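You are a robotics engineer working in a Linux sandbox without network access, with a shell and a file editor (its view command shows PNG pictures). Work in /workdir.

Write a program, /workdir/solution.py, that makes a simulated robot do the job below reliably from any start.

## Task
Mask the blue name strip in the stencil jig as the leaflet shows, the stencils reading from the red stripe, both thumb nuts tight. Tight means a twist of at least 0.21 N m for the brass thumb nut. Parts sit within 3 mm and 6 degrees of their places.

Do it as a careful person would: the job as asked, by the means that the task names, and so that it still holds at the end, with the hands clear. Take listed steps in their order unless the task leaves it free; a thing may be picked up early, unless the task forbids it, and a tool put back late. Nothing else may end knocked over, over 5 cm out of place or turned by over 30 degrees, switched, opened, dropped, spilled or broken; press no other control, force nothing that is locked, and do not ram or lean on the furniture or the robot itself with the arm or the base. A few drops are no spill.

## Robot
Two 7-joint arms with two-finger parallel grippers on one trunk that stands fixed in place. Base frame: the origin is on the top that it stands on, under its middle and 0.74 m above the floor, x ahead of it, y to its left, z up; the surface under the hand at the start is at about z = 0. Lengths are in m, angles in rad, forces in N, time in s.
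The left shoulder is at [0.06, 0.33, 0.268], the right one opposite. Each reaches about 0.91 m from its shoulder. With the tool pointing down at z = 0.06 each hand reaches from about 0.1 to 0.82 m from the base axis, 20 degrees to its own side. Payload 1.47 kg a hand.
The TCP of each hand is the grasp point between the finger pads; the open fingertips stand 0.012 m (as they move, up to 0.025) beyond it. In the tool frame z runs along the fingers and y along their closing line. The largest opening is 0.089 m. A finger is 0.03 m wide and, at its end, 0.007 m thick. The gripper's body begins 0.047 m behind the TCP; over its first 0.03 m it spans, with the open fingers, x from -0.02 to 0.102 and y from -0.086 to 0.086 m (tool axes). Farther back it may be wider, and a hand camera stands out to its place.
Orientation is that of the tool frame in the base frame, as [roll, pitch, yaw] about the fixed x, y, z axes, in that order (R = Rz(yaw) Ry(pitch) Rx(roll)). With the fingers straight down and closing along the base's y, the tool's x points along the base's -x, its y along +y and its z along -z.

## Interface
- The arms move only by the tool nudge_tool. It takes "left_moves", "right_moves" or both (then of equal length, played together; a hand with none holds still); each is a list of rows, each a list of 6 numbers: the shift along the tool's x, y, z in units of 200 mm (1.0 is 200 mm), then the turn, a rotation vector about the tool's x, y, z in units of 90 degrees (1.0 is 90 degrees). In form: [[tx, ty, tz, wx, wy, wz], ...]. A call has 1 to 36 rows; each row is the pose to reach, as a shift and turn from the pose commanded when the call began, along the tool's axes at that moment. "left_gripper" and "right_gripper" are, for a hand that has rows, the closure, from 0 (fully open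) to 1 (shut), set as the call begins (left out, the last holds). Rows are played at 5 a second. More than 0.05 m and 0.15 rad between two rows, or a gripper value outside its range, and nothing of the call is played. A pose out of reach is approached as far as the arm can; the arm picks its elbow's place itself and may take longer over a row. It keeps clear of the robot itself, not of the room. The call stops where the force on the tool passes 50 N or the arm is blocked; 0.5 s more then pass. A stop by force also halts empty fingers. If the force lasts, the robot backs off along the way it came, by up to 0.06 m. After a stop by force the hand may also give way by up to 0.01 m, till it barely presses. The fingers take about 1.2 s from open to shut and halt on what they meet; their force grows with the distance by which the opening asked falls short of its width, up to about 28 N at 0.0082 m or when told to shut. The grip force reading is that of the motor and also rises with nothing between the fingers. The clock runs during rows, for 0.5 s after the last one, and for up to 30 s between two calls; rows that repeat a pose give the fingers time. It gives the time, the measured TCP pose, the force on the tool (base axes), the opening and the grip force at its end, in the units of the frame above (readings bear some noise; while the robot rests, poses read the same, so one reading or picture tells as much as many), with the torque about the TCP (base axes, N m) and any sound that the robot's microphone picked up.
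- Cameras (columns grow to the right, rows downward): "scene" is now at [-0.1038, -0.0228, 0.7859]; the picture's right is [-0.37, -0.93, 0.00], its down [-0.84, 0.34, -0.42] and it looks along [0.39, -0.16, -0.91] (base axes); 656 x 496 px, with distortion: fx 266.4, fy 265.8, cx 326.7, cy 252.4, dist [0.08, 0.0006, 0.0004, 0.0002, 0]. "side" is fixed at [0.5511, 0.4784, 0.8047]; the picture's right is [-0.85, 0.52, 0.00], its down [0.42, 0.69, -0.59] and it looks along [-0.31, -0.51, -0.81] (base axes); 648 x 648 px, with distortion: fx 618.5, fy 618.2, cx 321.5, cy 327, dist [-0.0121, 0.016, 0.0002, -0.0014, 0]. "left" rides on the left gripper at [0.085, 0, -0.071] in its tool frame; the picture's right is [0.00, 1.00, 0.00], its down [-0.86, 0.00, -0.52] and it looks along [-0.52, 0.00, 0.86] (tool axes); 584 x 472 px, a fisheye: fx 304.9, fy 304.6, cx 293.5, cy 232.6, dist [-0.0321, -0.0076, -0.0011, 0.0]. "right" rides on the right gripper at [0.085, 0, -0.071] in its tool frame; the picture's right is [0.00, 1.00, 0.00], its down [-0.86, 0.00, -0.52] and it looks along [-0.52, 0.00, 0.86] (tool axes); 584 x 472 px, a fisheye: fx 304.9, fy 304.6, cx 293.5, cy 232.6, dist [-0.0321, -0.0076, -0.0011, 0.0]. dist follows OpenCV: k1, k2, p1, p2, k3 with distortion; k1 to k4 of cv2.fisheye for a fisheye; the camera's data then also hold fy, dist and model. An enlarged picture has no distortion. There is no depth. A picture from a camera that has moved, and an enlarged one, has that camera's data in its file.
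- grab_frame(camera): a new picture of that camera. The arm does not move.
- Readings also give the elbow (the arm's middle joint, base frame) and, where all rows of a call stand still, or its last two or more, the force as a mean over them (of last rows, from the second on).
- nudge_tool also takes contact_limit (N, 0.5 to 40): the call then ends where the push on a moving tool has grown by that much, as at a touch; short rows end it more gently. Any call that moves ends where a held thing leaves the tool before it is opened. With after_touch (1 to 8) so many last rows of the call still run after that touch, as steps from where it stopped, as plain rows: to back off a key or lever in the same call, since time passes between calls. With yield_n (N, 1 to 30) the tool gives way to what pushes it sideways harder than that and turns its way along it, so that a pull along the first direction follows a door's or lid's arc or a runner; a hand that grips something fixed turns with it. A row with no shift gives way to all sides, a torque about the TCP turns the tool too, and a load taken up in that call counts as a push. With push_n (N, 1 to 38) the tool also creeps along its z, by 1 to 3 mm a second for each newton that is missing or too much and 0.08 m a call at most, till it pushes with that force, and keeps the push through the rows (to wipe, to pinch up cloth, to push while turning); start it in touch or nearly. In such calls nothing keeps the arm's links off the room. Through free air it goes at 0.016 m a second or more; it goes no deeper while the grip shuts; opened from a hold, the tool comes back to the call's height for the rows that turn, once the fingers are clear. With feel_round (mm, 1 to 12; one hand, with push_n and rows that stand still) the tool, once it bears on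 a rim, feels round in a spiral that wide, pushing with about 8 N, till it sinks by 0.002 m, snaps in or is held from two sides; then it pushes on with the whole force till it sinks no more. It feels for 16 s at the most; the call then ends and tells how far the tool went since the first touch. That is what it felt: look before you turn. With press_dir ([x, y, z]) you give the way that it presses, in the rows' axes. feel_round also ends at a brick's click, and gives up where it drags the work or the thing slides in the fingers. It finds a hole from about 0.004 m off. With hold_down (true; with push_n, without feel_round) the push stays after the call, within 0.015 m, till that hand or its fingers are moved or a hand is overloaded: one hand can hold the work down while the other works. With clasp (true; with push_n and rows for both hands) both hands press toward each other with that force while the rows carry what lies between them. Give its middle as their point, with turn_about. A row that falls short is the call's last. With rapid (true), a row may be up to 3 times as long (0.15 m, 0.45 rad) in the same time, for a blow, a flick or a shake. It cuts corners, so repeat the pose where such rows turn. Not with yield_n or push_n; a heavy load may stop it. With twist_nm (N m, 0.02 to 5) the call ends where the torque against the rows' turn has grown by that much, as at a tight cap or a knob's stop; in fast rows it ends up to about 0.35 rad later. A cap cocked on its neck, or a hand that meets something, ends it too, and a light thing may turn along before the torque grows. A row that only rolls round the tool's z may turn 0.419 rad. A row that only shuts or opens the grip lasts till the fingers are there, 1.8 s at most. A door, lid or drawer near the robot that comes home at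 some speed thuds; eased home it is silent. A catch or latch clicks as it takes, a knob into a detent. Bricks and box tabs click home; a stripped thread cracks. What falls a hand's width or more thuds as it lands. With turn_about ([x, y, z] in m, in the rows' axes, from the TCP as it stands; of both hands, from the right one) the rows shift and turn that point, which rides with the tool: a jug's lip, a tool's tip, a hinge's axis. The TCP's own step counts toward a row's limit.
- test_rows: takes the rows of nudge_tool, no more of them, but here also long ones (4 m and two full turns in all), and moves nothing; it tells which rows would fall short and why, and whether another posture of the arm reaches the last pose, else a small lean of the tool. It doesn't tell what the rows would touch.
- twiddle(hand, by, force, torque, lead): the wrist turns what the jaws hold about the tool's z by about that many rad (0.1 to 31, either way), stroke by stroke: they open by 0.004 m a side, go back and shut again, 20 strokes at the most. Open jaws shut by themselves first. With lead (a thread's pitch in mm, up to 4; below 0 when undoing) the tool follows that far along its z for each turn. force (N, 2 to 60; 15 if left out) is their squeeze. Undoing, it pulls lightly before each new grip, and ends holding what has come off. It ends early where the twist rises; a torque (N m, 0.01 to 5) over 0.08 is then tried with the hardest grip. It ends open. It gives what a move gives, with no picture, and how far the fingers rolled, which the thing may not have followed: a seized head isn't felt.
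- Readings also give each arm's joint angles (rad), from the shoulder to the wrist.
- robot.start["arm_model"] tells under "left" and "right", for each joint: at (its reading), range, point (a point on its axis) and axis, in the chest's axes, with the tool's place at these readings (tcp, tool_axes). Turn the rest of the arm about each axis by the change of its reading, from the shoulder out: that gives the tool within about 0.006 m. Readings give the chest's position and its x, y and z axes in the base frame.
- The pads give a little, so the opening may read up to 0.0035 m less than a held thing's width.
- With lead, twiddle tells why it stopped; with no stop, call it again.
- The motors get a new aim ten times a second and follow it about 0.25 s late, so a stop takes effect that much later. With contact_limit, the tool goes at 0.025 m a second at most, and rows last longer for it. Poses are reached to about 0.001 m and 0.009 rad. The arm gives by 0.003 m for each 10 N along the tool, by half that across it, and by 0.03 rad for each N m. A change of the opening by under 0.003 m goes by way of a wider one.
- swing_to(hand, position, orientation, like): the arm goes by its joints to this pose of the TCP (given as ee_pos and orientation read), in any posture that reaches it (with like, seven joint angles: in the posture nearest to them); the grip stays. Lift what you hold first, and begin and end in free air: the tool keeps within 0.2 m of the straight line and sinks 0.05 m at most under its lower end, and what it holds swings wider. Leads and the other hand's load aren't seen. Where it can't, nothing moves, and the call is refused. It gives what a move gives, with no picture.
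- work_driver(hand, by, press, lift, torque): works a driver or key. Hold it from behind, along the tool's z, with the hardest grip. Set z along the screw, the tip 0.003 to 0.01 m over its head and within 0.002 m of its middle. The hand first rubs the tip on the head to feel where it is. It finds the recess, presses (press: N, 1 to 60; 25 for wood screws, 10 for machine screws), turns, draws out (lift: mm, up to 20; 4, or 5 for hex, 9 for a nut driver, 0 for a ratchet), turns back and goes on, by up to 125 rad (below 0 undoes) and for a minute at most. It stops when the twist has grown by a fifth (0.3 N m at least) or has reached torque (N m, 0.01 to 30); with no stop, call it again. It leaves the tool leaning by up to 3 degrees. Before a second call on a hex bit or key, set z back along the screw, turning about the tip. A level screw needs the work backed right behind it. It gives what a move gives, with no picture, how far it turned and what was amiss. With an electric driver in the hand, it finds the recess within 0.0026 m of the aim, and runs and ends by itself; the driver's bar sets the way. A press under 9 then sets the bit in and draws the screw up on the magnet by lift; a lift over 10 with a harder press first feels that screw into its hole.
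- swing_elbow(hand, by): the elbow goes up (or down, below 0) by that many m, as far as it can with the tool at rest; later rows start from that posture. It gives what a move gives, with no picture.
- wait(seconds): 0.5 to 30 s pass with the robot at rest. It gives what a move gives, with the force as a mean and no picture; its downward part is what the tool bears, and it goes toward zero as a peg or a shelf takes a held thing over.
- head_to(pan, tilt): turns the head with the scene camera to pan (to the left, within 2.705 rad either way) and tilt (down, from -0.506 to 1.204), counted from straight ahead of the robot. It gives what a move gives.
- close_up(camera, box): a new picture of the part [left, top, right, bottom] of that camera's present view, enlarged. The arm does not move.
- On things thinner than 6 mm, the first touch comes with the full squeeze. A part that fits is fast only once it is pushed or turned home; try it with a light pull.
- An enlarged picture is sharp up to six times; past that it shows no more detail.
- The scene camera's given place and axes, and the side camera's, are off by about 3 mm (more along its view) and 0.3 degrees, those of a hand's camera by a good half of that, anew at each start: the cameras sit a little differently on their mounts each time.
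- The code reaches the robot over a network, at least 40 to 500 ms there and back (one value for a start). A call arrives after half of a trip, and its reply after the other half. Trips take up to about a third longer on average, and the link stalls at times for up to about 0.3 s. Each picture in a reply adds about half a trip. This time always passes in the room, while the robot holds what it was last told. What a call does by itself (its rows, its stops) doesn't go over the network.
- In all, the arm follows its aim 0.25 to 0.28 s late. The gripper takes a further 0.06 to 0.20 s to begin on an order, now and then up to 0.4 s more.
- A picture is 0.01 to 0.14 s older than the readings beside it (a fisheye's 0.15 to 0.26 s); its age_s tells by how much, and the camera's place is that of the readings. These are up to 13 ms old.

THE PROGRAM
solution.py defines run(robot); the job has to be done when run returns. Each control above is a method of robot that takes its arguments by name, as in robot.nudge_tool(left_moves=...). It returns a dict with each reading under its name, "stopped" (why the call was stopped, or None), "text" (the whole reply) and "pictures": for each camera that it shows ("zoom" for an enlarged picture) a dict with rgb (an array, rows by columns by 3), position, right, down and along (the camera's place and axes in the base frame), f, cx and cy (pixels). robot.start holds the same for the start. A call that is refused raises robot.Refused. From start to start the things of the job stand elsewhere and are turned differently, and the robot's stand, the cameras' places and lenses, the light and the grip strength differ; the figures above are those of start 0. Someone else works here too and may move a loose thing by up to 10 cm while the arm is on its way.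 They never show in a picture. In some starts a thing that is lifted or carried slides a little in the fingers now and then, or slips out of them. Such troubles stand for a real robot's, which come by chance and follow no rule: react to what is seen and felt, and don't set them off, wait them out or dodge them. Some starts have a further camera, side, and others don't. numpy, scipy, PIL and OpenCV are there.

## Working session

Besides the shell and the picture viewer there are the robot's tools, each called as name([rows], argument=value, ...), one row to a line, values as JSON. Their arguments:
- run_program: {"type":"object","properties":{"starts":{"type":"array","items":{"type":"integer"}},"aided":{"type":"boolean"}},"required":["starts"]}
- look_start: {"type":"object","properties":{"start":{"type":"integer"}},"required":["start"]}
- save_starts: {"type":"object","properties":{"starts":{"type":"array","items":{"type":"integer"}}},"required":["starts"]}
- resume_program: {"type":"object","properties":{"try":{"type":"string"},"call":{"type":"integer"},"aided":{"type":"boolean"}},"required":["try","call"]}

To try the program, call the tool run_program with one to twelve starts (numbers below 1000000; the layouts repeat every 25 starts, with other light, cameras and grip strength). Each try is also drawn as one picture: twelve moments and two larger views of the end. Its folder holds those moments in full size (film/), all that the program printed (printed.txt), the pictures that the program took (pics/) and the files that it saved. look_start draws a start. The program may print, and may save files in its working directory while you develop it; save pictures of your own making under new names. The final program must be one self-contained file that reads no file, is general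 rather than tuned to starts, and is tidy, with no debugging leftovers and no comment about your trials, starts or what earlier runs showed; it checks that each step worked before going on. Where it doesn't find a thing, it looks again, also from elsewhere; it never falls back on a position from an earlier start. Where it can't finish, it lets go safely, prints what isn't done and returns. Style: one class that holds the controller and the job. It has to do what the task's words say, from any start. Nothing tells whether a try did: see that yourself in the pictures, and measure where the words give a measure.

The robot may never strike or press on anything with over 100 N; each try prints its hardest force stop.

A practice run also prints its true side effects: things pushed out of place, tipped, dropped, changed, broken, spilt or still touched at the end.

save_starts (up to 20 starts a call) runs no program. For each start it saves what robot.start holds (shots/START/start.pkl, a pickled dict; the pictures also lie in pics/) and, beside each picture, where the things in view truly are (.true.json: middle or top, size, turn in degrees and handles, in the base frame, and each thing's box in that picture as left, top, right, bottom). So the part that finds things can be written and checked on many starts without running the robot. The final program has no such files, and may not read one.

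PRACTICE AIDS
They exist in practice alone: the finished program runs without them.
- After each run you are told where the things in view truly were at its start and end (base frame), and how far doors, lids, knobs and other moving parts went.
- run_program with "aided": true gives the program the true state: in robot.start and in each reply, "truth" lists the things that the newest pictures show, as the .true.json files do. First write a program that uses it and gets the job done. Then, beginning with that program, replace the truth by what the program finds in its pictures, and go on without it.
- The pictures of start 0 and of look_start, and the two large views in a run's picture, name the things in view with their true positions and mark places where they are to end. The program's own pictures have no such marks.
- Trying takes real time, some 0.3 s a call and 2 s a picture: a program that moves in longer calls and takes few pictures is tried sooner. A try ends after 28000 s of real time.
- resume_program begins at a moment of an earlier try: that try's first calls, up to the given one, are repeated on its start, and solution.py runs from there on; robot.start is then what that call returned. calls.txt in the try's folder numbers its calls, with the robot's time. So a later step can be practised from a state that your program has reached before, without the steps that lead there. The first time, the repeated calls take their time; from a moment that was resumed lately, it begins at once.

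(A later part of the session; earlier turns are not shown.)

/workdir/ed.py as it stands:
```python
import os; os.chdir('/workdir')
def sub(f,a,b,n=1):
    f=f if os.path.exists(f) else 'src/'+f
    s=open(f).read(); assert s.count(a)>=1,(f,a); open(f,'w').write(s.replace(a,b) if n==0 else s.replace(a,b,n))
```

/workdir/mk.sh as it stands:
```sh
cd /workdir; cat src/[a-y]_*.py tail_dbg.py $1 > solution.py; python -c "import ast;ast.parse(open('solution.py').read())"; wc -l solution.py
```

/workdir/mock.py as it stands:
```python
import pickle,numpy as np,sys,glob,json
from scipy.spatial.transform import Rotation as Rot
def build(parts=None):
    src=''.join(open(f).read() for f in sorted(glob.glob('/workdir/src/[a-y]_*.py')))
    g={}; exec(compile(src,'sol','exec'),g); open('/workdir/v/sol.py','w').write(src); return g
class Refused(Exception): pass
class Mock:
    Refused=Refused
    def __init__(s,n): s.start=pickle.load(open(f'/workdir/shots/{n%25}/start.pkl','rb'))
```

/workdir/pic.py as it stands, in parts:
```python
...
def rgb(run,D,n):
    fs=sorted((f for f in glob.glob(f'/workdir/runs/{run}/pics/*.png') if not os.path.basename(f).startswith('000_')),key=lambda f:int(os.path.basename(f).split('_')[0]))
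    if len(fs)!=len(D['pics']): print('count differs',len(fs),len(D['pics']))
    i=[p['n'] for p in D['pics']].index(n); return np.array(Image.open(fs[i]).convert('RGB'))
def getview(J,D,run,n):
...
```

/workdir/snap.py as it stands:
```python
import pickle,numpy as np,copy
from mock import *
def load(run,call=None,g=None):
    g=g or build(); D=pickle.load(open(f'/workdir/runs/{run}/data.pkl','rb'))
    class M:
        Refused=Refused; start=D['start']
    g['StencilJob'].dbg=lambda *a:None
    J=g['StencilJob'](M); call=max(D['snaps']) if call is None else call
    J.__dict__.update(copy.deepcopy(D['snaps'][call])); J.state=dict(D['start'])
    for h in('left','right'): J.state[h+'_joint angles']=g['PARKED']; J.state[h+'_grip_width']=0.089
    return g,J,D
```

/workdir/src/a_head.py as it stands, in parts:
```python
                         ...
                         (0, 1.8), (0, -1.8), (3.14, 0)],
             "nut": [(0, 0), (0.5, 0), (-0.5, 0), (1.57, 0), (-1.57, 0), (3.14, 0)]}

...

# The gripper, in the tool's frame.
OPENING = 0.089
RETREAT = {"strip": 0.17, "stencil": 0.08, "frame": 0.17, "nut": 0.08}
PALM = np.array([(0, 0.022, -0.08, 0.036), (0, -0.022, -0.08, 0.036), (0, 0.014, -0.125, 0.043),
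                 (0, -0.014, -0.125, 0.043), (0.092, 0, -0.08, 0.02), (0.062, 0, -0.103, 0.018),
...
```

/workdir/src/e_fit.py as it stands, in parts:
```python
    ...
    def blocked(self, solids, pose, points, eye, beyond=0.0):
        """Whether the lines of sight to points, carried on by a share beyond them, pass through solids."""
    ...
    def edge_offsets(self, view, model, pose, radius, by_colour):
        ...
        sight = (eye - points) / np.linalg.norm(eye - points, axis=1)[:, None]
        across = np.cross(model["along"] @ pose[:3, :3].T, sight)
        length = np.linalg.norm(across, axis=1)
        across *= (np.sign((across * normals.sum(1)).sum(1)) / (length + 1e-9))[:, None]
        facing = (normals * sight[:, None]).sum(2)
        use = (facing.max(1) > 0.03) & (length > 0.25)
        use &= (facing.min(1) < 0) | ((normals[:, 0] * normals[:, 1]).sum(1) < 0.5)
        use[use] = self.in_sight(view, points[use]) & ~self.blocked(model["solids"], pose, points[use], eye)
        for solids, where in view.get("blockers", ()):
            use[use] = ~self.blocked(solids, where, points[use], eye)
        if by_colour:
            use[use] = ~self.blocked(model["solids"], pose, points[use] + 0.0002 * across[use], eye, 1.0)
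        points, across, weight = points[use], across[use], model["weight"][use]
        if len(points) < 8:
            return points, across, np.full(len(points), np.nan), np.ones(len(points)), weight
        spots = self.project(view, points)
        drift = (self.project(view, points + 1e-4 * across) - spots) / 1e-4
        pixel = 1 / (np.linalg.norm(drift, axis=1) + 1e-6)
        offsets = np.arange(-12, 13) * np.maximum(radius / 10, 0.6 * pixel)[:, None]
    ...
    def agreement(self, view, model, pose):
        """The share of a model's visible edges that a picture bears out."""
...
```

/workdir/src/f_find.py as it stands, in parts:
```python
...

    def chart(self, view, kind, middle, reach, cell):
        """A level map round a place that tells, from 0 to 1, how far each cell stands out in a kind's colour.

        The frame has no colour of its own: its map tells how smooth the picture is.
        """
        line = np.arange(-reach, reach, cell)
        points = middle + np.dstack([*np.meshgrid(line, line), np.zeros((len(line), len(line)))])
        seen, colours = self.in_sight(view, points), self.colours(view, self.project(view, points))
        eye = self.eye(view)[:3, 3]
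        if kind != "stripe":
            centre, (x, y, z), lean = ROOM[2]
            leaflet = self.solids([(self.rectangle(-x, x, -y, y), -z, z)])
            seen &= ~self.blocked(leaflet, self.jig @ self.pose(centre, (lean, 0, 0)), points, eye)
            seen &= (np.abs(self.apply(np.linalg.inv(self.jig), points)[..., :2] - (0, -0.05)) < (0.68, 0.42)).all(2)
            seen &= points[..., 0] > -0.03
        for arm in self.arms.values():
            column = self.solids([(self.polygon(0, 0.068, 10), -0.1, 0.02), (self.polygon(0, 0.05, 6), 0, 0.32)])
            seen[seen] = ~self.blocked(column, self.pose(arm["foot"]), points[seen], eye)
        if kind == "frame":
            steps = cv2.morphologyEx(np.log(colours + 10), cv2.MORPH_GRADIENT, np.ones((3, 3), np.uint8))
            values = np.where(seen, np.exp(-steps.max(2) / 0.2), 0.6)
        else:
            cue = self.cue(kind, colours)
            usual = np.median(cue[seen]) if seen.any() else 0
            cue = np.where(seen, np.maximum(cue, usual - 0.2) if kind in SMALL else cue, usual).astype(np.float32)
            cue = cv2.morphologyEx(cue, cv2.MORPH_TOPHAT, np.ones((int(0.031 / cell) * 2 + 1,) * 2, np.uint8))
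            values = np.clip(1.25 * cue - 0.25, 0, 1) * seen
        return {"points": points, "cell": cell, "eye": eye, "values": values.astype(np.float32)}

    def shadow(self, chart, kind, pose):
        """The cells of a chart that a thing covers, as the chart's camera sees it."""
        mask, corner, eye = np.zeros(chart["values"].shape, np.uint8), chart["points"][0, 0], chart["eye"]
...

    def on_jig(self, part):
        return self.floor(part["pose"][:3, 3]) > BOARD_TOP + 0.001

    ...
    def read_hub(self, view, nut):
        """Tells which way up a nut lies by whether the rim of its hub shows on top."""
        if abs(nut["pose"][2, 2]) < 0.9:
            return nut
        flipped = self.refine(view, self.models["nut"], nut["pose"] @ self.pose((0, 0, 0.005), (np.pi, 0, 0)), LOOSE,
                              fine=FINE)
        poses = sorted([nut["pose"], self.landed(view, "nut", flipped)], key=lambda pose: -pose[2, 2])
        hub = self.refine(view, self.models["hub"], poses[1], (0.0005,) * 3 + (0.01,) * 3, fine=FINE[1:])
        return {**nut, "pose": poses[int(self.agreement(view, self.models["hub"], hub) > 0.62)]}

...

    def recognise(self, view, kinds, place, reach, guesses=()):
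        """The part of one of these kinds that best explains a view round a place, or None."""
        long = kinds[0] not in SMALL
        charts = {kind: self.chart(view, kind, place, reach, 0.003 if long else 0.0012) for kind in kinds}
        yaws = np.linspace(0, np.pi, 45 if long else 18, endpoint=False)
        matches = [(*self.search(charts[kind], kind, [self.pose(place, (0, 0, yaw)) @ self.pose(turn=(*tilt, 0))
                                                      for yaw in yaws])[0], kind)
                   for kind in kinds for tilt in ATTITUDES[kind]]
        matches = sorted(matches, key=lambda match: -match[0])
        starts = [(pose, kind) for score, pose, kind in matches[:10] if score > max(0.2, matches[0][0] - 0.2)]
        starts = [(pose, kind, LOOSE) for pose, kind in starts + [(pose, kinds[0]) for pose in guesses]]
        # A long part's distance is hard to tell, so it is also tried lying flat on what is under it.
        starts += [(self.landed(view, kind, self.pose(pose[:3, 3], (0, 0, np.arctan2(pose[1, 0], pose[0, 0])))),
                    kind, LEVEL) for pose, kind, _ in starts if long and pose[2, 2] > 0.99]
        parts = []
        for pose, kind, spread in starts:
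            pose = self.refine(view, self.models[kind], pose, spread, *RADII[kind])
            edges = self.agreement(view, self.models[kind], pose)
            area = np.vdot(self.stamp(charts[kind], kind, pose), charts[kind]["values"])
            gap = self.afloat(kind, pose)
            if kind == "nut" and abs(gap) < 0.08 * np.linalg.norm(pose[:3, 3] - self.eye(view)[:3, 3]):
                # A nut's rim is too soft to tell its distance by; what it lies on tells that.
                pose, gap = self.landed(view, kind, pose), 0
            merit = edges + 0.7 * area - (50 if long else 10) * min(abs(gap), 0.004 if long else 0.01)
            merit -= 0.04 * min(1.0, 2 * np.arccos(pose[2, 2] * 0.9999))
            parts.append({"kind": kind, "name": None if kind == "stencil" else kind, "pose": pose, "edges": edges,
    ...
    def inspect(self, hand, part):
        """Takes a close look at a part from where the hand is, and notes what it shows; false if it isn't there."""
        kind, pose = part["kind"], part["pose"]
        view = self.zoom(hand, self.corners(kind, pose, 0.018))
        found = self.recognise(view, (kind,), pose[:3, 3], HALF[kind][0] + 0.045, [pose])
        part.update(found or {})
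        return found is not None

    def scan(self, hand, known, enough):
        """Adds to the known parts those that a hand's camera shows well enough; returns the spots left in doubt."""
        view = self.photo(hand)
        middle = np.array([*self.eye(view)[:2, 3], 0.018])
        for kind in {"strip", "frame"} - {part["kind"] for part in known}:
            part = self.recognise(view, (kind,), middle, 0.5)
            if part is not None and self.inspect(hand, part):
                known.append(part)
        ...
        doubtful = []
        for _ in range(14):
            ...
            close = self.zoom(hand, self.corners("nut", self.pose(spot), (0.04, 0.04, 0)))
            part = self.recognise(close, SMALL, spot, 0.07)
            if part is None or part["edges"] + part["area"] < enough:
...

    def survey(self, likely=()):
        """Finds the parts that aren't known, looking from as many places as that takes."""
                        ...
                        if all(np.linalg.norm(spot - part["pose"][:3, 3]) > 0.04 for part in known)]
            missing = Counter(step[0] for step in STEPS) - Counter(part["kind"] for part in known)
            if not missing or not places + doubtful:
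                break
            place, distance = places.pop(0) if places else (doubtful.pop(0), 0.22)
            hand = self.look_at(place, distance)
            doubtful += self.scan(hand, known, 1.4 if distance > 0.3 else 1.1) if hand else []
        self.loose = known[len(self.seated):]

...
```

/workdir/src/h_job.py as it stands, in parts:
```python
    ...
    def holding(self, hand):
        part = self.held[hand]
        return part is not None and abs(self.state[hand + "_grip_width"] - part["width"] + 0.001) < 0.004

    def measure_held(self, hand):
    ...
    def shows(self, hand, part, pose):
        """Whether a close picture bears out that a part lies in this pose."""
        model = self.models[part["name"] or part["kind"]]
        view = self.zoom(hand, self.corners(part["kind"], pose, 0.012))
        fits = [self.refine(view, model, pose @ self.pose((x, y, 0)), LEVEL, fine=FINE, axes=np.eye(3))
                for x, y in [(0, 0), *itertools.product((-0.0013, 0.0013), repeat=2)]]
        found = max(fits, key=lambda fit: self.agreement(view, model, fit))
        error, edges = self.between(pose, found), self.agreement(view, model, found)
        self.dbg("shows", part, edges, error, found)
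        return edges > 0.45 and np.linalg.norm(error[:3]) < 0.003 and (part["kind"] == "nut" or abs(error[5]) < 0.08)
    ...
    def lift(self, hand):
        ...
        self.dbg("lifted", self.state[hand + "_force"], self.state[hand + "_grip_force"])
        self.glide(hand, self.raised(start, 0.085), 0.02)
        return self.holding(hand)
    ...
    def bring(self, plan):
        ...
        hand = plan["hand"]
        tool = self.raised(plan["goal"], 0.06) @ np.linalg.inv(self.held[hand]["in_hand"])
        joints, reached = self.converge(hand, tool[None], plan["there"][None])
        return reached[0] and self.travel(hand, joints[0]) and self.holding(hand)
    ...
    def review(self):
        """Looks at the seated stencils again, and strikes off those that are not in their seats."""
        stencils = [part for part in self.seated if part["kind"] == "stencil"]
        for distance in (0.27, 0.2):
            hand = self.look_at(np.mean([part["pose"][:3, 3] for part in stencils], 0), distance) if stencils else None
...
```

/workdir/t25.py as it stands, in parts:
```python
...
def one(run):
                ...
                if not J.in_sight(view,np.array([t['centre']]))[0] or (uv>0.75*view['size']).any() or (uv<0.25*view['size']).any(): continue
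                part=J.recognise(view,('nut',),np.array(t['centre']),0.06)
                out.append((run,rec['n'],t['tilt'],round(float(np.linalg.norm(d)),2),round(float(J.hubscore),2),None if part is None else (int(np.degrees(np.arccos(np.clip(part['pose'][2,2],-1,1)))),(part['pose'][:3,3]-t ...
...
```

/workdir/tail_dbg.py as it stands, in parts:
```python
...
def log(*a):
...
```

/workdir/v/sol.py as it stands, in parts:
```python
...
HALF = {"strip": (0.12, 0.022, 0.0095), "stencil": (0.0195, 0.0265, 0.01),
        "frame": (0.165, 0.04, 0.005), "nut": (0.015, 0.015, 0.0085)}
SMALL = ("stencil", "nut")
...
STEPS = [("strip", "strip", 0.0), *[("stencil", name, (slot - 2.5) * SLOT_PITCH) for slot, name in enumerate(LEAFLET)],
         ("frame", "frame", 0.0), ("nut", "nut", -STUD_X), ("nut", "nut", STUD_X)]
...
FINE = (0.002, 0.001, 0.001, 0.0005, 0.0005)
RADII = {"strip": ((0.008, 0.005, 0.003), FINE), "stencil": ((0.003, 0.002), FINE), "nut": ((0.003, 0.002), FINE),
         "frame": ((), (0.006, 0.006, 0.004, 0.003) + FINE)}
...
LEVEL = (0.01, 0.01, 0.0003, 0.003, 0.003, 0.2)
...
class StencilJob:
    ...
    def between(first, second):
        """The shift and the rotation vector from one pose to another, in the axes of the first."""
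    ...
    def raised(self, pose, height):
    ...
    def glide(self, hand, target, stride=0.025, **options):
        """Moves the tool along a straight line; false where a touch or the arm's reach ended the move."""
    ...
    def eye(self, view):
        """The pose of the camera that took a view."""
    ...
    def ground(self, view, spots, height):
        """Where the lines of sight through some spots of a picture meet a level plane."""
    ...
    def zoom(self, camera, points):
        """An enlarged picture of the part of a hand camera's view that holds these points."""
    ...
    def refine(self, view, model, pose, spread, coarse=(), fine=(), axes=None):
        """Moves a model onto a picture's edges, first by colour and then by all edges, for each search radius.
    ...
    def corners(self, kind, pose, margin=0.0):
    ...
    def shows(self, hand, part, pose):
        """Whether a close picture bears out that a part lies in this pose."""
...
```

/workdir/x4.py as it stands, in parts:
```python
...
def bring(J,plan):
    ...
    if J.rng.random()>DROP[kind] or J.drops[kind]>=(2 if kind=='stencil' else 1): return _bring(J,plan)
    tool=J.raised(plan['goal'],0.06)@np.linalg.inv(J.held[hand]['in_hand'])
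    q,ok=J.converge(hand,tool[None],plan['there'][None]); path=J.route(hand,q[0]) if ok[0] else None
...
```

View /workdir/v/m.png

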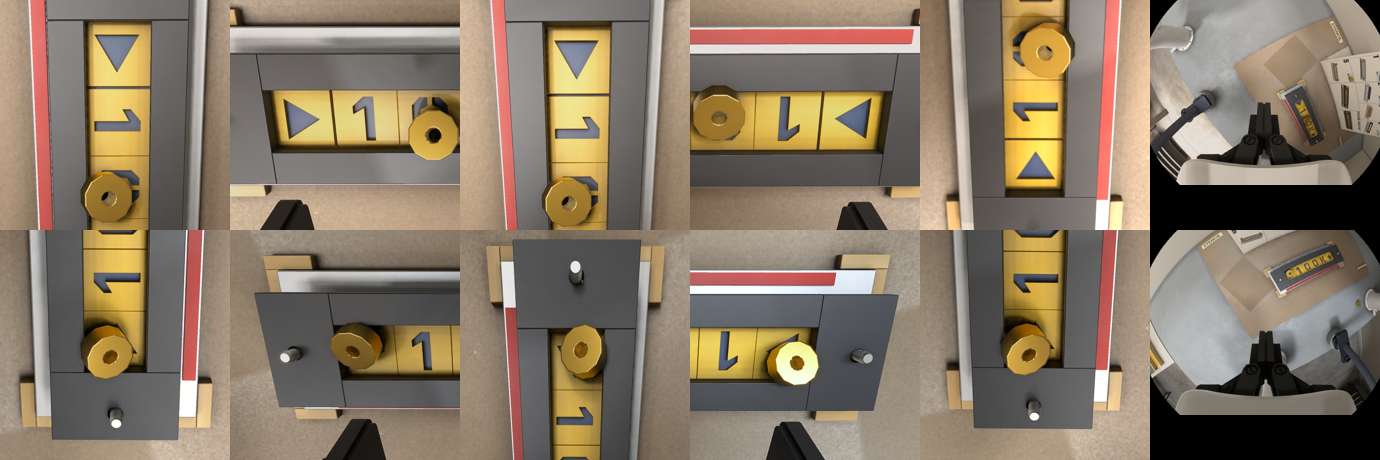

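```bash
cd /workdir; python - <<'E'
from ed import sub
sub('pic.py',"    if len(fs)!=len(D['pics']): print('count differs',len(fs),len(D['pics']))\n","    fs=fs[len(fs)-len(D['pics']):]\n")
sub('f_find.py','''    def chart(self, view, kind, middle, reach, cell):
        """A level map round a place that tells, from 0 to 1, how far each cell stands out in a kind's colour.

        The frame has no colour of its own: its map tells how smooth the picture is.
        """''','''    def chart(self, view, kind, middle, reach, cell, plain=False):
        """A level map round a place that tells, from 0 to 1, how far each cell stands out in a kind's colour.

        A plain map, for a thing that its colour doesn't set off, tells how smooth the picture is.
        """''')
sub('f_find.py','''        if kind == "frame":
            steps =''','''        if plain:
            steps =''')
sub('f_find.py','''"eye": eye, "values"''','''"eye": eye, "plain": plain, "values"''')
sub('f_find.py','''        if kind == "frame":
            inside, border''','''        if chart["plain"]:
            inside, border''')
sub('f_find.py','''    def recognise(self, view, kinds, place, reach, guesses=()):
        """The part of one of these kinds that best explains a view round a place, or None."""
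        long = kinds[0] not in SMALL
        charts = {kind: self.chart(view, kind, place, reach, 0.003 if long else 0.0012) for kind in kinds}
''','''    def recognise(self, view, kinds, place, reach, others, guesses=()):
        """The part of one of these kinds, and not one of the others, that best explains a view round a place."""
        long = kinds[0] not in SMALL
        plain = kinds == ("frame",) or kinds == ("nut",) and any(
            part["kind"] == "stencil" and np.linalg.norm(part["pose"][:2, 3] - place[:2]) < 0.035 for part in self.seated)
        charts = {kind: self.chart(view, kind, place, reach, 0.003 if long else 0.0012, plain) for kind in kinds}
''')
sub('f_find.py','''            pose = self.refine(view, self.models[kind], pose, spread, *RADII[kind])
''','''            radii = RADII[kind] if long or not plain else ((), (0.003, 0.002) + FINE)
            pose = self.refine(view, self.models[kind], pose, spread, *radii)
            if not long and any(np.linalg.norm(pose[:3, 3] - other["pose"][:3, 3]) < 0.015
                                for other in others if other["kind"] in SMALL):
                continue
''')
E
cat > t28.py <<'E'
from snap import *
from pic import *
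import time
np.set_printoptions(precision=1,suppress=True,linewidth=200)
for run in('029_start42','030_start800016'):
  g,J,D=load(run)
  for rec in D['pics']:
    view,_=getview(J,D,run,rec['n']); c=J.ground(view,view['size']/2,0.0515)
    st=min(J.seated[1:7],key=lambda p:np.linalg.norm(p['pose'][:2,3]-c[:2])); place=J.raised(st['pose'],0.0185)[:3,3]
    t=min([t for t in rec['truth'] if 'nut' in t['name']],key=lambda t:np.linalg.norm(np.array(t['centre'])-c)); t0=time.time()
    p=J.recognise(view,('nut',),place,0.05,J.seated)
    print(rec['n'],f"{np.linalg.norm(place-t['centre'])*1000:.0f}",t['tilt'],p and (f"{p['edges']:.2f} {p['area']:.2f} tilt {np.degrees(np.arccos(p['pose'][2,2])):.0f}",(p['pose'][:3,3]-t['centre'])*1000),f'{time.time()-t0:.1f}s')
E
python t28.py
```

```text
416 44 17 ('0.69 0.61 tilt 90', array([ 3.8, 54. ,  3.2])) 0.1s
417 9 17 ('0.87 0.54 tilt 17', array([ 0.1,  0.1, -0.3])) 0.2s
418 37 17 ('0.87 0.53 tilt 17', array([ 0.2,  0. , -0.3])) 0.1s
421 44 17 None 0.1s
422 9 17 ('0.84 0.52 tilt 21', array([-0.1, -0.1,  0.2])) 0.1s
423 37 17 ('0.83 0.53 tilt 19', array([ 0.2, -0.3, -0.1])) 0.1s
426 44 17 ('0.66 0.52 tilt 88', array([ 4.3, 52.6,  3.4])) 0.1s
427 9 17 ('0.87 0.55 tilt 17', array([ 0.3,  0.1, -0.3])) 0.1s
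428 37 17 ('0.87 0.54 tilt 17', array([ 0.3,  0.2, -0.3])) 0.2s
433 44 17 None 0.1s
434 9 17 ('0.87 0.49 tilt 16', array([-0.2,  0.3, -0.3])) 0.1s
435 37 17 ('0.66 0.49 tilt 13', array([ 0.6,  0.5, -0.7])) 0.1s
442 44 17 ('0.58 0.37 tilt 86', array([17.4, 22.9,  3.5])) 0.1s
443 9 17 ('0.89 0.53 tilt 16', array([-0.3,  0.6, -0.4])) 0.1s
444 37 17 ('0.62 0.44 tilt 92', array([  5.1, -56.6,   3.5])) 0.1s
324 7 22 ('0.79 0.43 tilt 22', array([ 0.2, -0.9,  1.2])) 0.1s
325 42 22 None 0.1s
326 82 22 None 0.1s
329 7 22 ('0.88 0.40 tilt 22', array([ 0.6, -0.7,  1.3])) 0.1s
330 42 22 ('0.70 0.60 tilt 100', array([ -1.9, -54.4,   5.4])) 0.1s
331 82 22 ('0.75 0.62 tilt 100', array([ -0.6, -54.5,   5.7])) 0.1s
334 7 22 ('0.76 0.45 tilt 23', array([-0. , -0.8,  1.3])) 0.1s
335 42 22 ('0.63 0.53 tilt 88', array([-11. , -32.5,   4.5])) 0.1s
336 82 22 ('0.72 0.52 tilt 88', array([ -9.5, -50.7,  19.8])) 0.1s
344 7 22 ('0.71 0.45 tilt 22', array([ 0.3, -0.6,  1.2])) 0.1s
345 42 22 ('0.75 0.61 tilt 100', array([ -7.6, -54.5,   5.5])) 0.1s
346 82 22 ('0.74 0.55 tilt 100', array([ -7.7, -54.4,   5.6])) 0.1s
354 7 22 ('0.59 0.56 tilt 81', array([ 22.8, -13. ,  14.5])) 0.1s
355 42 22 ('0.60 0.56 tilt 81', array([ 22.8, -13.3,  14.5])) 0.2s
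356 82 22 None 0.2s
```

```bash
cd /workdir; python - <<'E'
from ed import sub
sub('f_find.py','''        if plain:
            steps = cv2.morphologyEx(np.log(colours + 10), cv2.MORPH_GRADIENT, np.ones((3, 3), np.uint8))
            values = np.where(seen, np.exp(-steps.max(2) / 0.2), 0.6)
        else:
''','''        values = np.ones(seen.shape)
        if kind != "frame":
''')
sub('f_find.py','''            values = np.clip(1.25 * cue - 0.25, 0, 1) * seen
''','''            values = np.clip(1.25 * cue - 0.25, 0, 1) * seen
        if plain:
            steps = cv2.morphologyEx(np.log(colours + 10), cv2.MORPH_GRADIENT, np.ones((3, 3), np.uint8))
            values = np.where(seen, values * np.exp(-steps.max(2) / 0.2), 0.6)
''')
E
python t28.py
```

```text
416 44 17 ('0.69 0.61 tilt 90', array([ 3.8, 54. ,  3.2])) 0.1s
417 9 17 ('0.87 0.54 tilt 17', array([ 0.1,  0.1, -0.3])) 0.2s
418 37 17 ('0.87 0.53 tilt 17', array([ 0.2,  0. , -0.3])) 0.2s
421 44 17 None 0.2s
422 9 17 ('0.84 0.53 tilt 21', array([-0.1, -0.1,  0.2])) 0.2s
423 37 17 ('0.83 0.54 tilt 19', array([ 0.2, -0.3, -0.1])) 0.2s
426 44 17 ('0.66 0.52 tilt 88', array([ 4.3, 52.6,  3.4])) 0.1s
427 9 17 ('0.87 0.55 tilt 17', array([ 0.3,  0.1, -0.3])) 0.2s
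428 37 17 ('0.87 0.54 tilt 17', array([ 0.3,  0.2, -0.3])) 0.2s
433 44 17 None 0.2s
434 9 17 ('0.87 0.49 tilt 16', array([-0.2,  0.3, -0.3])) 0.2s
435 37 17 ('0.66 0.50 tilt 13', array([ 0.6,  0.5, -0.7])) 0.2s
442 44 17 None 0.2s
443 9 17 ('0.89 0.53 tilt 16', array([-0.3,  0.6, -0.4])) 0.2s
444 37 17 ('0.62 0.45 tilt 92', array([  5.1, -56.6,   3.5])) 0.2s
324 7 22 ('0.77 0.43 tilt 23', array([ 0.2, -1.2,  1.4])) 0.2s
325 42 22 None 0.2s
326 82 22 None 0.2s
329 7 22 ('0.84 0.41 tilt 22', array([ 0.6, -0.7,  1.3])) 0.2s
330 42 22 ('0.70 0.56 tilt 100', array([ -1.9, -54.4,   5.4])) 0.2s
331 82 22 ('0.75 0.57 tilt 100', array([ -0.6, -54.5,   5.7])) 0.2s
334 7 22 ('0.73 0.46 tilt 19', array([-0.6, -0.4,  1. ])) 0.2s
335 42 22 ('0.70 0.52 tilt 87', array([ -6.7, -50.9,   4.4])) 0.1s
336 82 22 ('0.72 0.51 tilt 87', array([ -6.6, -50.9,   4.4])) 0.1s
344 7 22 ('0.71 0.45 tilt 22', array([ 0.3, -0.5,  1.2])) 0.2s
345 42 22 ('0.75 0.60 tilt 100', array([ -7.6, -54.5,   5.5])) 0.2s
346 82 22 ('0.75 0.52 tilt 100', array([ -7.8, -54.5,   5.6])) 0.2s
354 7 22 None 0.2s
355 42 22 None 0.2s
356 82 22 None 0.2s
```

```bash
cd /workdir; grep -n blockers src/*.py; python - <<'E'
from ed import sub
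sub('e_fit.py','''        for solids, where in view.get("blockers", ()):
            use[use] = ~self.blocked(solids, where, points[use], eye)
''','')
s=open('src/e_fit.py').read()
s+='''
    def confirm(self, view, model, pose):
        """Fits a model close to a pose, shifting it level; returns how well the picture agrees, and the fit."""
        fits = [self.refine(view, model, pose @ self.pose((x, y, 0)), LEVEL, fine=FINE, axes=np.eye(3))
                for x, y in [(0, 0), *itertools.product((-0.0013, 0.0013), repeat=2)]]
        return max([(self.agreement(view, model, fit), fit) for fit in fits], key=lambda result: result[0])
'''
open('src/e_fit.py','w').write(s)
sub('h_job.py','''        model = self.models[part["name"] or part["kind"]]
        view = self.zoom(hand, self.corners(part["kind"], pose, 0.012))
        fits = [self.refine(view, model, pose @ self.pose((x, y, 0)), LEVEL, fine=FINE, axes=np.eye(3))
                for x, y in [(0, 0), *itertools.product((-0.0013, 0.0013), repeat=2)]]
        found = max(fits, key=lambda fit: self.agreement(view, model, fit))
        error, edges = self.between(pose, found), self.agreement(view, model, found)
''','''        view = self.zoom(hand, self.corners(part["kind"], pose, 0.012))
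        edges, found = self.confirm(view, self.models[part["name"] or part["kind"]], pose)
        error = self.between(pose, found)
''')
E
sed -i 's/    p=J.recognise(view,(.nut.,),place,0.05,J.seated)/    gl=J.confirm(view,J.models[st["name"]+" glyph"],st["pose"])[0]; print(f"{gl:.2f}",end=" "); p=J.recognise(view,("nut",),place,0.044,J.seated)/' t28.py; python t28.py
```

```text
src/e_fit.py:106:        for solids, where in view.get("blockers", ()):
0.97 416 44 17 ('0.69 0.61 tilt 90', array([ 3.8, 54. ,  3.2])) 0.1s
0.50 417 9 17 ('0.87 0.54 tilt 17', array([ 0.1,  0.1, -0.3])) 0.2s
0.97 418 37 17 None 0.2s
0.96 421 44 17 None 0.2s
0.53 422 9 17 ('0.84 0.53 tilt 21', array([-0.1, -0.1,  0.2])) 0.2s
0.95 423 37 17 ('0.62 0.36 tilt 78', array([  9.9, -53.9,   3.5])) 0.2s
0.97 426 44 17 ('0.66 0.52 tilt 89', array([ 4.3, 52.6,  3.3])) 0.1s
0.51 427 9 17 ('0.87 0.55 tilt 17', array([ 0.3,  0.1, -0.3])) 0.2s
0.98 428 37 17 None 0.2s
0.98 433 44 17 None 0.2s
0.26 434 9 17 ('0.87 0.49 tilt 16', array([-0.2,  0.3, -0.3])) 0.2s
0.98 435 37 17 None 0.2s
0.94 442 44 17 None 0.1s
0.28 443 9 17 ('0.89 0.53 tilt 16', array([-0.3,  0.6, -0.4])) 0.2s
0.97 444 37 17 ('0.62 0.45 tilt 92', array([  5.1, -56.6,   3.5])) 0.2s
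0.48 324 7 22 ('0.77 0.43 tilt 23', array([ 0.2, -1.2,  1.4])) 0.2s
0.97 325 42 22 None 0.2s
0.97 326 82 22 None 0.2s
0.45 329 7 22 ('0.84 0.41 tilt 22', array([ 0.6, -0.7,  1.3])) 0.2s
0.97 330 42 22 ('0.70 0.57 tilt 100', array([ -1.9, -54.4,   5.4])) 0.2s
0.97 331 82 22 ('0.75 0.57 tilt 100', array([ -0.6, -54.5,   5.7])) 0.2s
0.37 334 7 22 ('0.73 0.46 tilt 19', array([-0.6, -0.4,  1. ])) 0.2s
0.98 335 42 22 ('0.70 0.52 tilt 87', array([ -6.7, -50.9,   4.4])) 0.1s
0.98 336 82 22 ('0.72 0.51 tilt 87', array([ -6.6, -50.9,   4.4])) 0.2s
0.58 344 7 22 ('0.71 0.45 tilt 22', array([ 0.3, -0.5,  1.2])) 0.2s
0.98 345 42 22 ('0.75 0.60 tilt 100', array([ -7.6, -54.5,   5.5])) 0.2s
0.98 346 82 22 ('0.75 0.52 tilt 100', array([ -7.8, -54.5,   5.6])) 0.2s
0.48 354 7 22 None 0.2s
0.98 355 42 22 None 0.1s
0.98 356 82 22 None 0.1s
```

```bash
cd /workdir; python - <<'E'
from ed import sub
sub('f_find.py','''        plain = kinds == ("frame",) or kinds == ("nut",) and any(
            part["kind"] == "stencil" and np.linalg.norm(part["pose"][:2, 3] - place[:2]) < 0.035 for part in self.seated)
        charts = {kind: self.chart(view, kind, place, reach, 0.003 if long else 0.0012, plain) for kind in kinds}
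''','''        masked = kinds == ("nut",) and any(np.linalg.norm(part["pose"][:2, 3] - place[:2]) < 0.03
                                           for part in self.seated_stencils())
        charts = {kind: self.chart(view, kind, place, 0.043 if masked else reach, 0.003 if long else 0.0012,
                                   masked or kind == "frame") for kind in kinds}
''')
sub('f_find.py','''            radii = RADII[kind] if long or not plain else ((), (0.003, 0.002) + FINE)
            pose = self.refine(view, self.models[kind], pose, spread, *radii)
''','''            coarse, fine = RADII[kind]
            pose = self.refine(view, self.models[kind], pose, spread, *(((), coarse + fine) if masked else RADII[kind]))
''')
sub('f_find.py','''        """The part of one of these kinds, and not one of the others, that best explains a view round a place."""
''','''        """The part of one of these kinds, and not one of the others, that best explains a view round a place.

        On the seated stencils a nut's colour is masked by theirs; it is then told by its edges, and only close by.
        """
''')
sub('f_find.py','''    def on_jig(self''','''    def seated_stencils(self):
        return [part for part in self.seated if part["kind"] == "stencil"]

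    def on_jig(self''')
sub('f_find.py','''        found = self.recognise(view, (kind,), pose[:3, 3], HALF[kind][0] + 0.045, [pose])
''','''        others = [other for other in self.loose + self.seated if other is not part]
        found = self.recognise(view, (kind,), pose[:3, 3], HALF[kind][0] + 0.045, others, [pose])
''')
sub('f_find.py','self.recognise(view, (kind,), middle, 0.5)','self.recognise(view, (kind,), middle, 0.5, known)')
sub('f_find.py','self.recognise(close, SMALL, spot, 0.07)','self.recognise(close, SMALL, spot, 0.07, known)')
sub('f_find.py','''    def survey(self''','''    def scan_stencils(self, hand, known):
        """Adds to the known parts a nut that lies on the seated stencils, where it hides some of a cut-out."""
        for stencil in self.seated_stencils():
            above = self.raised(stencil["pose"], HALF["stencil"][2] + HALF["nut"][2])
            view = self.zoom(hand, self.corners("nut", above, (0.03, 0.03, 0)))
            if self.confirm(view, self.models[stencil["name"] + " glyph"], stencil["pose"])[0] < 0.85:
                nut = self.recognise(view, ("nut",), above[:3, 3], 0.043, known)
                if nut is not None:
                    known.append(nut)
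                    return

    def missing(self, known):
        return Counter(step[0] for step in STEPS) - Counter(part["kind"] for part in known)

    def survey(self''')
sub('f_find.py','''            missing = Counter(step[0] for step in STEPS) - Counter(part["kind"] for part in known)
            if not missing or not places + doubtful:
''','''            if not self.missing(known) or not places + doubtful:
''')
sub('f_find.py','''            doubtful += self.scan(hand, known, 1.4 if distance > 0.3 else 1.1) if hand else []
''','''            if hand is None:
                continue
            doubtful += self.scan(hand, known, 1.4 if distance > 0.3 else 1.1)
            if self.missing(known)["nut"] and np.linalg.norm(place[:2] - self.jig[:2, 3]) < 0.27:
                self.scan_stencils(hand, known)
''')
sub('f_find.py','''for kind in {"strip", "frame"} - {part["kind"] for part in known}:''','''for kind in sorted(set(self.missing(known)) - set(SMALL)):''')
sub('h_job.py','''        stencils = [part for part in self.seated if part["kind"] == "stencil"]
''','''        stencils = self.seated_stencils()
''')
E
sed -i 's/place,0.044,J.seated/place,0.06,J.seated/' t28.py; python t28.py | awk '$1<0.85'; sed -i "s/np.array(t\['centre'\]),0.06)/np.array(t['centre']),0.06,[])/" t25.py; python t25.py | cut -c1-200
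```

```text
0.50 417 9 17 ('0.87 0.53 tilt 17', array([ 0.1,  0.1, -0.3])) 0.2s
0.53 422 9 17 ('0.84 0.53 tilt 21', array([-0.1, -0.1,  0.2])) 0.2s
0.51 427 9 17 ('0.87 0.55 tilt 17', array([ 0.3,  0.1, -0.3])) 0.2s
0.26 434 9 17 ('0.87 0.48 tilt 16', array([-0.2,  0.3, -0.4])) 0.2s
0.28 443 9 17 ('0.89 0.54 tilt 16', array([-0.3,  0.6, -0.3])) 0.2s
0.48 324 7 22 ('0.78 0.43 tilt 22', array([ 0.1, -0.9,  1.2])) 0.2s
0.45 329 7 22 ('0.84 0.41 tilt 22', array([ 0.6, -0.7,  1.3])) 0.2s
0.37 334 7 22 ('0.74 0.46 tilt 18', array([-0.7,  0.1,  0.9])) 0.2s
0.58 344 7 22 None 0.2s
0.48 354 7 22 ('0.81 0.41 tilt 23', array([ 0. , -1.2,  1.4])) 0.2s
332 upright: top hub scores [0.3, 0.31, 0.33, 0.33, 0.34, 0.34, 0.35, 0.36, 0.38, 0.38, 0.45, 0.47] none 2
64 flipped: hub scores [-1.0, 0.77, 0.79, 0.8, 0.8, 0.82, 0.84, 0.84, 0.85, 0.85, 0.85, 0.85, 0.86, 0.86, 0.86, 0.87, 0.87, 0.87, 0.87, 0.88, 0.88, 0.88, 0.88, 0.88, 0.88, 0.88, 0.88, 0.89, 0.9, 0.9, 
025_start0 334 0 0.19 -1.0 (102, array([  4.4, -37.2,  -3.3]))
028_start21 688 156 0.16 -1.0 None
028_start900020 302 0 0.39 -1.0 None
028_start900020 302 2 0.38 -1.0 None
```

```bash
cd /workdir; python - <<'E'
from ed import sub
sub('f_find.py','''        yaws = np.linspace(0, np.pi, 45 if long''','''        for stencil in self.seated_stencils() if "nut" in kinds and not masked else ():
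            charts["nut"]["values"][self.shadow(charts["nut"], "stencil", stencil["pose"]) > 0] = 0
        yaws = np.linspace(0, np.pi, 45 if long''')
sub('a_head.py','''             "nut": [(0, 0), (0.5, 0), (-0.5, 0), (1.57, 0), (-1.57, 0), (3.14, 0)]}''','''             "nut": [(0, 0), (0.5, 0), (-0.5, 0), (1.57, 0), (-1.57, 0), (2.7, 0), (-2.7, 0), (3.14, 0)]}''')
sub('a_head.py','''# The gripper, in the tool's frame.
OPENING = 0.089
RETREAT = {"strip": 0.17, "stencil": 0.08, "frame": 0.17, "nut": 0.08}
''','''# How far over a part the hand stands to look at it, and how high it lifts the part to carry it.
RETREAT = {"strip": 0.17, "stencil": 0.08, "frame": 0.17, "nut": 0.08}
LIFT = {"strip": 0.085, "stencil": 0.05, "frame": 0.085, "nut": 0.05}

# The gripper, in the tool's frame.
OPENING = 0.089
''')
sub('h_job.py','self.glide(hand, self.raised(start, 0.085), 0.02)','self.glide(hand, self.raised(start, LIFT[self.held[hand]["kind"]]), 0.02)')
sub('h_job.py','''        tool = self.raised(plan["goal"], 0.06) @ np.linalg.inv(self.held[hand]["in_hand"])
''','''        part = self.held[hand]
        tool = self.raised(plan["goal"], 0.7 * LIFT[part["kind"]]) @ np.linalg.inv(part["in_hand"])
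''')
sub('x4.py',"J.raised(plan['goal'],0.06)","J.raised(plan['goal'],0.7*LIFT[kind])")
E
python t25.py | cut -c1-200; cat t10.py | head -30; cat t14.py | head -30
```

```text
332 upright: top hub scores [0.3, 0.31, 0.33, 0.33, 0.34, 0.34, 0.35, 0.36, 0.38, 0.38, 0.45, 0.47] none 2
64 flipped: hub scores [0.0, 0.77, 0.79, 0.8, 0.8, 0.82, 0.82, 0.84, 0.85, 0.85, 0.85, 0.85, 0.86, 0.86, 0.86, 0.87, 0.87, 0.87, 0.87, 0.87, 0.87, 0.88, 0.88, 0.88, 0.88, 0.88, 0.88, 0.88, 0.89, 0.89,
028_start21 688 156 0.16 0.0 (23, array([ 4.9,  1.2, -2.6]))
028_start900020 302 0 0.39 -1.0 None
028_start900020 302 2 0.38 -1.0 None
from viz import *
from tr import parts
from mont import mont
import time,sys
from multiprocessing import Pool
np.set_printoptions(precision=1,suppress=True,linewidth=170)
g=build(); tags=sys.argv[1].split(','); kinds=sys.argv[2].split(',')
def one(d):
    D=loadrun(d); J=g['StencilJob'](M2(D)); J.jig,J.mount=pickle.load(open(d+'/cal.pkl','rb')); out=[]
    for i,p in enumerate(D['pics']):
        if p['tag'][0] not in tags: continue
        t=p['tag'][1]; T=parts(J,[t])[1][0]
        if T['kind'] not in kinds: continue
        v=mkview(J,p); t0=time.time(); small=T['kind'] in('stencil','nut')
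        r=J.recognise(v,('stencil','nut') if small else (T['kind'],),T['pose'][:3,3]+(0.004,-0.003,0),0.06 if small else 0.23)
        o={'id':(d.split('start')[1],i,p['tag'][0]),'T':T,'r':r,'time':time.time()-t0}
        o['img']=draw(J,v,J.models[r['name'] or r['kind']],r['pose']) if r else bgr(p)
        out.append(o)
    return out
R=sum(Pool(2).map(one,RUNS),[]); pickle.dump([{k:o[k] for k in o if k!='img'} for o in R],open('v/rec_'+sys.argv[1]+'.pkl','wb'))
bad=[];S={}
for o in R:
    T,r=o['T'],o['r']
    if r is None: print(o['id'],T['name'],T['tilt'],'NONE'); bad.append(o); continue
    e=(r['pose'][:3,3]-T['pose'][:3,3])*1000; tilt=np.degrees(np.arccos(np.clip(r['pose'][2,2],-1,1)))
    per={'zero':180,'strip':180,'frame':180,'nut':1e-9}.get(T['name'],360)
    dy=(np.degrees(np.arctan2(r['pose'][1,0],r['pose'][0,0])-np.arctan2(T['pose'][1,0],T['pose'][0,0]))+per/2)%per-per/2
    ok=r['name']==T['name'] and np.abs(e).max()<float(sys.argv[3]) and abs(tilt-T['tilt'])<float(sys.argv[3])*1.5 and abs(dy)<4
    S.setdefault(T['name'],[]).append([*e,tilt-T['tilt'],100*r['edges'],100*r['area'],100*r.get('dbg',(0,0))[0],-100*r.get('dbg',(0,0))[1]])
    if not ok: print(o['id'],T['name'],T['tilt'],'->',r['name'],e,round(tilt),round(dy),f"{r['edges']:.2f} {r['area']:.2f}"); bad.append(o)
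from viz import *
from tr import parts
import time
np.set_printoptions(precision=1,suppress=True,linewidth=170)
g=build()
for d in RUNS:
    D=loadrun(d); J=g['StencilJob'](M2(D)); J.jig,J.mount=pickle.load(open(d+'/cal.pkl','rb')); T=parts(J,D['truth'])[1]; known=[]; t=time.time(); z=[0]
    for p in D['pics']:
        if p['tag'][0]!='survey': continue
        v=mkview(J,p); J.photo=lambda h:v
        far=[q for q in D['pics'] if q['tag'][0]=='far' and np.allclose(q['pic']['position'],p['pic']['position'],atol=0.002)]
        def zoom(h,pts):
            z[0]+=1
            if np.ptp(pts,axis=0).max()<0.15:
                for q in far:
                    if np.linalg.norm(np.array(q['tag'][1]['centre'])-pts.mean(0))<0.03: return mkview(J,q)
            return v
        J.zoom=zoom; db=J.scan(p['camera'],known,1.4)
    out=[]
    for k in known:
        e,m=min([(np.linalg.norm(k['pose'][:3,3]-q['pose'][:3,3]),q) for q in T],key=lambda a:a[0])
        if e>0.007 or m['name']!=k['name']: out.append(f"{m['name']}->{k['name']} {e*1000:.0f} {k['edges']:.2f} {k['area']:.2f} {np.round(J.apply(np.linalg.inv(J.jig),k['pose'][:3,3])*1000)}")
    miss=[q['name'] for q in T if all(np.linalg.norm(k['pose'][:3,3]-q['pose'][:3,3])>0.02 for k in known)]
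    print(d[-7:],len(known),'zooms',z,'doubt',len(db),out,'miss',miss,round(time.time()-t,1))
```

```bash
cd /workdir; python - <<'E'
from ed import sub
sub('f_find.py','''        """Tells which way up a nut lies by whether the rim of its hub shows on top."""
        if abs(nut["pose"][2, 2]) < 0.9:
            return nut
''','''        """Tells which face of a nut is turned to the camera by whether the rim of its hub shows."""
        sight = self.eye(view)[:3, 3] - nut["pose"][:3, 3]
        if abs(nut["pose"][:3, 2] @ sight) < 0.45 * np.linalg.norm(sight):
            return nut
''')
sub('f_find.py','key=lambda pose: -pose[2, 2])\n        hub','key=lambda pose: -pose[:3, 2] @ sight)\n        hub')
sub('t10.py','0.06 if small else 0.23)','0.06 if small else 0.23,[])')
E
python t25.py | cut -c1-200;  python t10.py far,near nut,stencil 6 2>&1 | tail -22 | cut -c1-180; python t14.py | cut -c1-200
```

```text
332 upright: top hub scores [0.3, 0.3, 0.31, 0.33, 0.33, 0.34, 0.34, 0.35, 0.36, 0.38, 0.38, 0.45] none 2
64 flipped: hub scores [-1.0, -1.0, 0.77, 0.79, 0.8, 0.8, 0.82, 0.82, 0.84, 0.85, 0.85, 0.85, 0.85, 0.86, 0.86, 0.86, 0.87, 0.87, 0.87, 0.87, 0.87, 0.87, 0.88, 0.88, 0.88, 0.88, 0.88, 0.88, 0.88, 0.89
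028_start900020 302 0 0.39 -1.0 None
028_start900020 302 2 0.38 -1.0 None
('0', 6, 'far') star 0 NONE
('3', 4, 'far') zero 0 NONE
('6', 8, 'far') nut 0 -> nut [-0.4 -2.3  1.6] 16 0 0.84 0.91
('9', 2, 'far') one 73 -> None [-1.1 -0.9  1.6] 73 0 0.91 0.98
('9', 25, 'near') one 73 -> None [-0.   1.1  0.3] 73 0 0.88 0.84
arrow 28 med [-0.2 -0.1  0.9  0.4 94.  89.8  0.   0. ] sd [1.  0.7 1.2 0.7 2.7 4.1 0.  0. ] min [79.4 73.   0.   0. ]
one 28 med [-0.3 -0.3  0.4  0.7 94.  91.5  0.   0. ] sd [1.1 0.8 1.  0.6 1.6 5.1 0.  0. ] min [82.3 76.5  0.   0. ]
zero 54 med [-0.3 -0.2  0.8  0.6 94.1 88.5  0.   0. ] sd [0.6 0.7 1.  0.3 2.4 3.  0.  0. ] min [83.1 73.9  0.   0. ]
letter 28 med [-0.3 -0.2  0.6  0.7 93.9 87.2  0.   0. ] sd [0.7 0.5 0.7 0.3 2.6 2.  0.  0. ] min [81.6 78.3  0.   0. ]
nut 56 med [-0.3 -0.3 -0.4  0.9 78.6 93.3  0.   0. ] sd [0.8 0.8 0.1 0.9 5.2 3.9 0.  0. ] min [64.8 18.   0.   0. ]
star 27 med [-0.4 -0.2  0.5  0.7 93.7 87.4  0.   0. ] sd [0.5 0.7 0.7 0.4 2.5 4.4 0.  0. ] min [86.1 68.4  0.   0. ]
time 0.5282003120456575
_start0 10 zooms [15] doubt 0 [] miss [] 10.0
_start1 10 zooms [10] doubt 0 [] miss [] 7.4
_start2 10 zooms [11] doubt 0 [] miss [] 8.1
_start3 10 zooms [10] doubt 0 [] miss [] 7.4
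_start4 10 zooms [10] doubt 0 ['frame->frame 8 0.67 0.47 [341.  20.  14.]'] miss [] 7.8
_start5 10 zooms [10] doubt 0 [] miss [] 7.1
_start6 10 zooms [11] doubt 0 [] miss [] 7.3
_start7 10 zooms [11] doubt 0 [] miss [] 8.5
_start8 10 zooms [10] doubt 0 [] miss [] 7.8
_start9 10 zooms [11] doubt 0 ['one->None 2 0.91 0.98 [-388.  121.   18.]'] miss [] 7.9
start10 10 zooms [16] doubt 0 ['one->one 14 0.88 0.77 [  47. -189.   22.]'] miss [] 10.4
start11 10 zooms [11] doubt 0 [] miss [] 7.9
start13 10 zooms [11] doubt 0 [] miss [] 8.2
start23 10 zooms [10] doubt 0 [] miss [] 8.4
```

```bash
cd /workdir; sh mk.sh x4.py; python -m pyflakes v/sol.py 2>&1 | head; awk 'length>120' src/*.py | head; python t2.py 2>&1 | tail -30 | cut -c1-170
```

```text
1628 solution.py
python3.13: No module named pyflakes
8 1.7s l0.4 r0.4 l0.4 r0.4 r0.7 l0.6 l0.3 r0.5 l0.4 l0.4
9 3.2s r0.4 r0.5 
    [one [0.45 0.43 0.02] direct None detour l 2.1 w0.053 z[-0.01 -0.56 -0.83] -> [0.43 0.24 0.02] up 0.98] r2.1 l0.9 l0.4 l1.0 l0.5 r0.3 
    [nut [ 0.09 -0.05  0.01] direct None detour l 1.7 w0.03 z[-0.29  0.07 -0.96] -> [ 0.2  -0.11  0.02] up 1.00]
10 1.3s r0.4 l1.6 l0.8 r0.4 l1.3 r0.4 r0.6 r0.4 l0.3 r0.3
11 1.9s r0.4 r0.8 l0.6 r2.0 l1.1 r0.4 r1.8 r1.0 l0.4 l0.4
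12 1.6s r0.4 l2.3 l0.5 l0.5 r2.0 l0.4 l1.4 r0.8 r0.3 r0.4
13 4.3s l0.4 
    [arrow [0.04 0.21 0.01] direct None detour r 2.6 w0.039 z[ 0.03  0.29 -0.96] -> [ 0.2  -0.06  0.02] up 1.00] l0.6 r0.4 r0.5 r0.5 l0.8 r0.6 r0.3 
    [nut [ 0.14 -0.27  0.01] direct None detour l 11.5 w0.017 z[-0.56 -0.05 -0.83] -> [ 0.2  -0.21  0.02] up 0.00]
14 3.6s l0.5 r1.9 r0.4 r0.4 r0.5 l0.6 l0.4 r0.4 
    [nut [ 0.22 -0.3   0.02] direct None detour l 1.3 w0.03 z[-0.07 -0.29 -0.96] -> [ 0.43 -0.36  0.02] up 1.00] l0.4
15 3.4s l0.4 r0.4 r0.4 l0.4 l0.5 l0.6 r0.5 r0.6 r0.9 
    [nut [ 0.21 -0.28  0.02] direct None detour l 1.3 w0.03 z[ 0.17 -0.24 -0.96] -> [ 0.25 -0.21  0.02] up 1.00]
16 3.1s r0.5 r0.6 l0.4 r0.4 r0.4 r0.5 l0.6 r0.4 
    [nut [ 0.09 -0.21  0.01] direct None detour l 1.4 w0.03 z[ 0.13 -0.26 -0.96] -> [ 0.37 -0.26  0.02] up 1.00] l0.3
17 4.0s l1.7 l0.3 l0.7 l0.8 
    [zero [ 0.04 -0.15  0.01] direct 4.4 detour l 1.6 w0.039 z[ 0.  0. -1.] -> [ 0.31 -0.01  0.02] up 1.00] r1.7 r0.8 r0.9 
    [nut [ 0.21 -0.41  0.02] direct None detour r 2.1 w0.03 z[-0.15  0.26 -0.96] -> [ 0.37 -0.61  0.02] up 1.00] r2.0
18 1.6s r0.4 r0.9 r1.9 r0.3 r0.4 l0.6 r0.4 r0.4 l0.4 l0.4
19 3.0s l0.4 r0.6 r1.1 r0.5 l0.3 r0.5 l0.5 r0.4 
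    [nut [ 0.24 -0.27  0.02] direct None detour l 1.0 w0.03 z[ 0.04 -0.29 -0.96] -> [ 0.37 -0.36  0.02] up 1.00] l0.3
20 1.6s l0.4 l0.6 r0.4 r0.7 l0.3 l0.8 l0.5 r2.0 r1.4 r1.3
21 4.1s l0.4 r0.6 r0.4 r2.2 r0.7 
    [letter [0.13 0.01 0.01] direct None detour l 1.8 w0.039 z[-0.29  0.06 -0.96] -> [0.31 0.19 0.02] up 1.00] l0.5 r0.6 
    [nut [ 0.16 -0.32  0.01] direct None detour l 3.5 w0.03 z[-0.53 -0.19 -0.83] -> [ 0.25 -0.21  0.02] up 1.00] l0.4
22 2.0s r0.4 r0.4 r1.7 r0.4 l0.4 l1.4 l0.6 r1.0 l0.9 r0.3
23 1.6s l0.4 r1.8 l0.7 l0.5 r1.8 r0.7 l0.6 r1.3 l0.3 l0.3
24 3.6s l0.4 r0.6 l2.5 l0.4 r1.7 l1.2 r1.7 r1.6 l1.1 
    [nut [ 0.11 -0.23  0.01] direct None detour l 2.4 w0.03 z[-0.23 -0.19 -0.96] -> [0.2  0.09 0.02] up 1.00]
```

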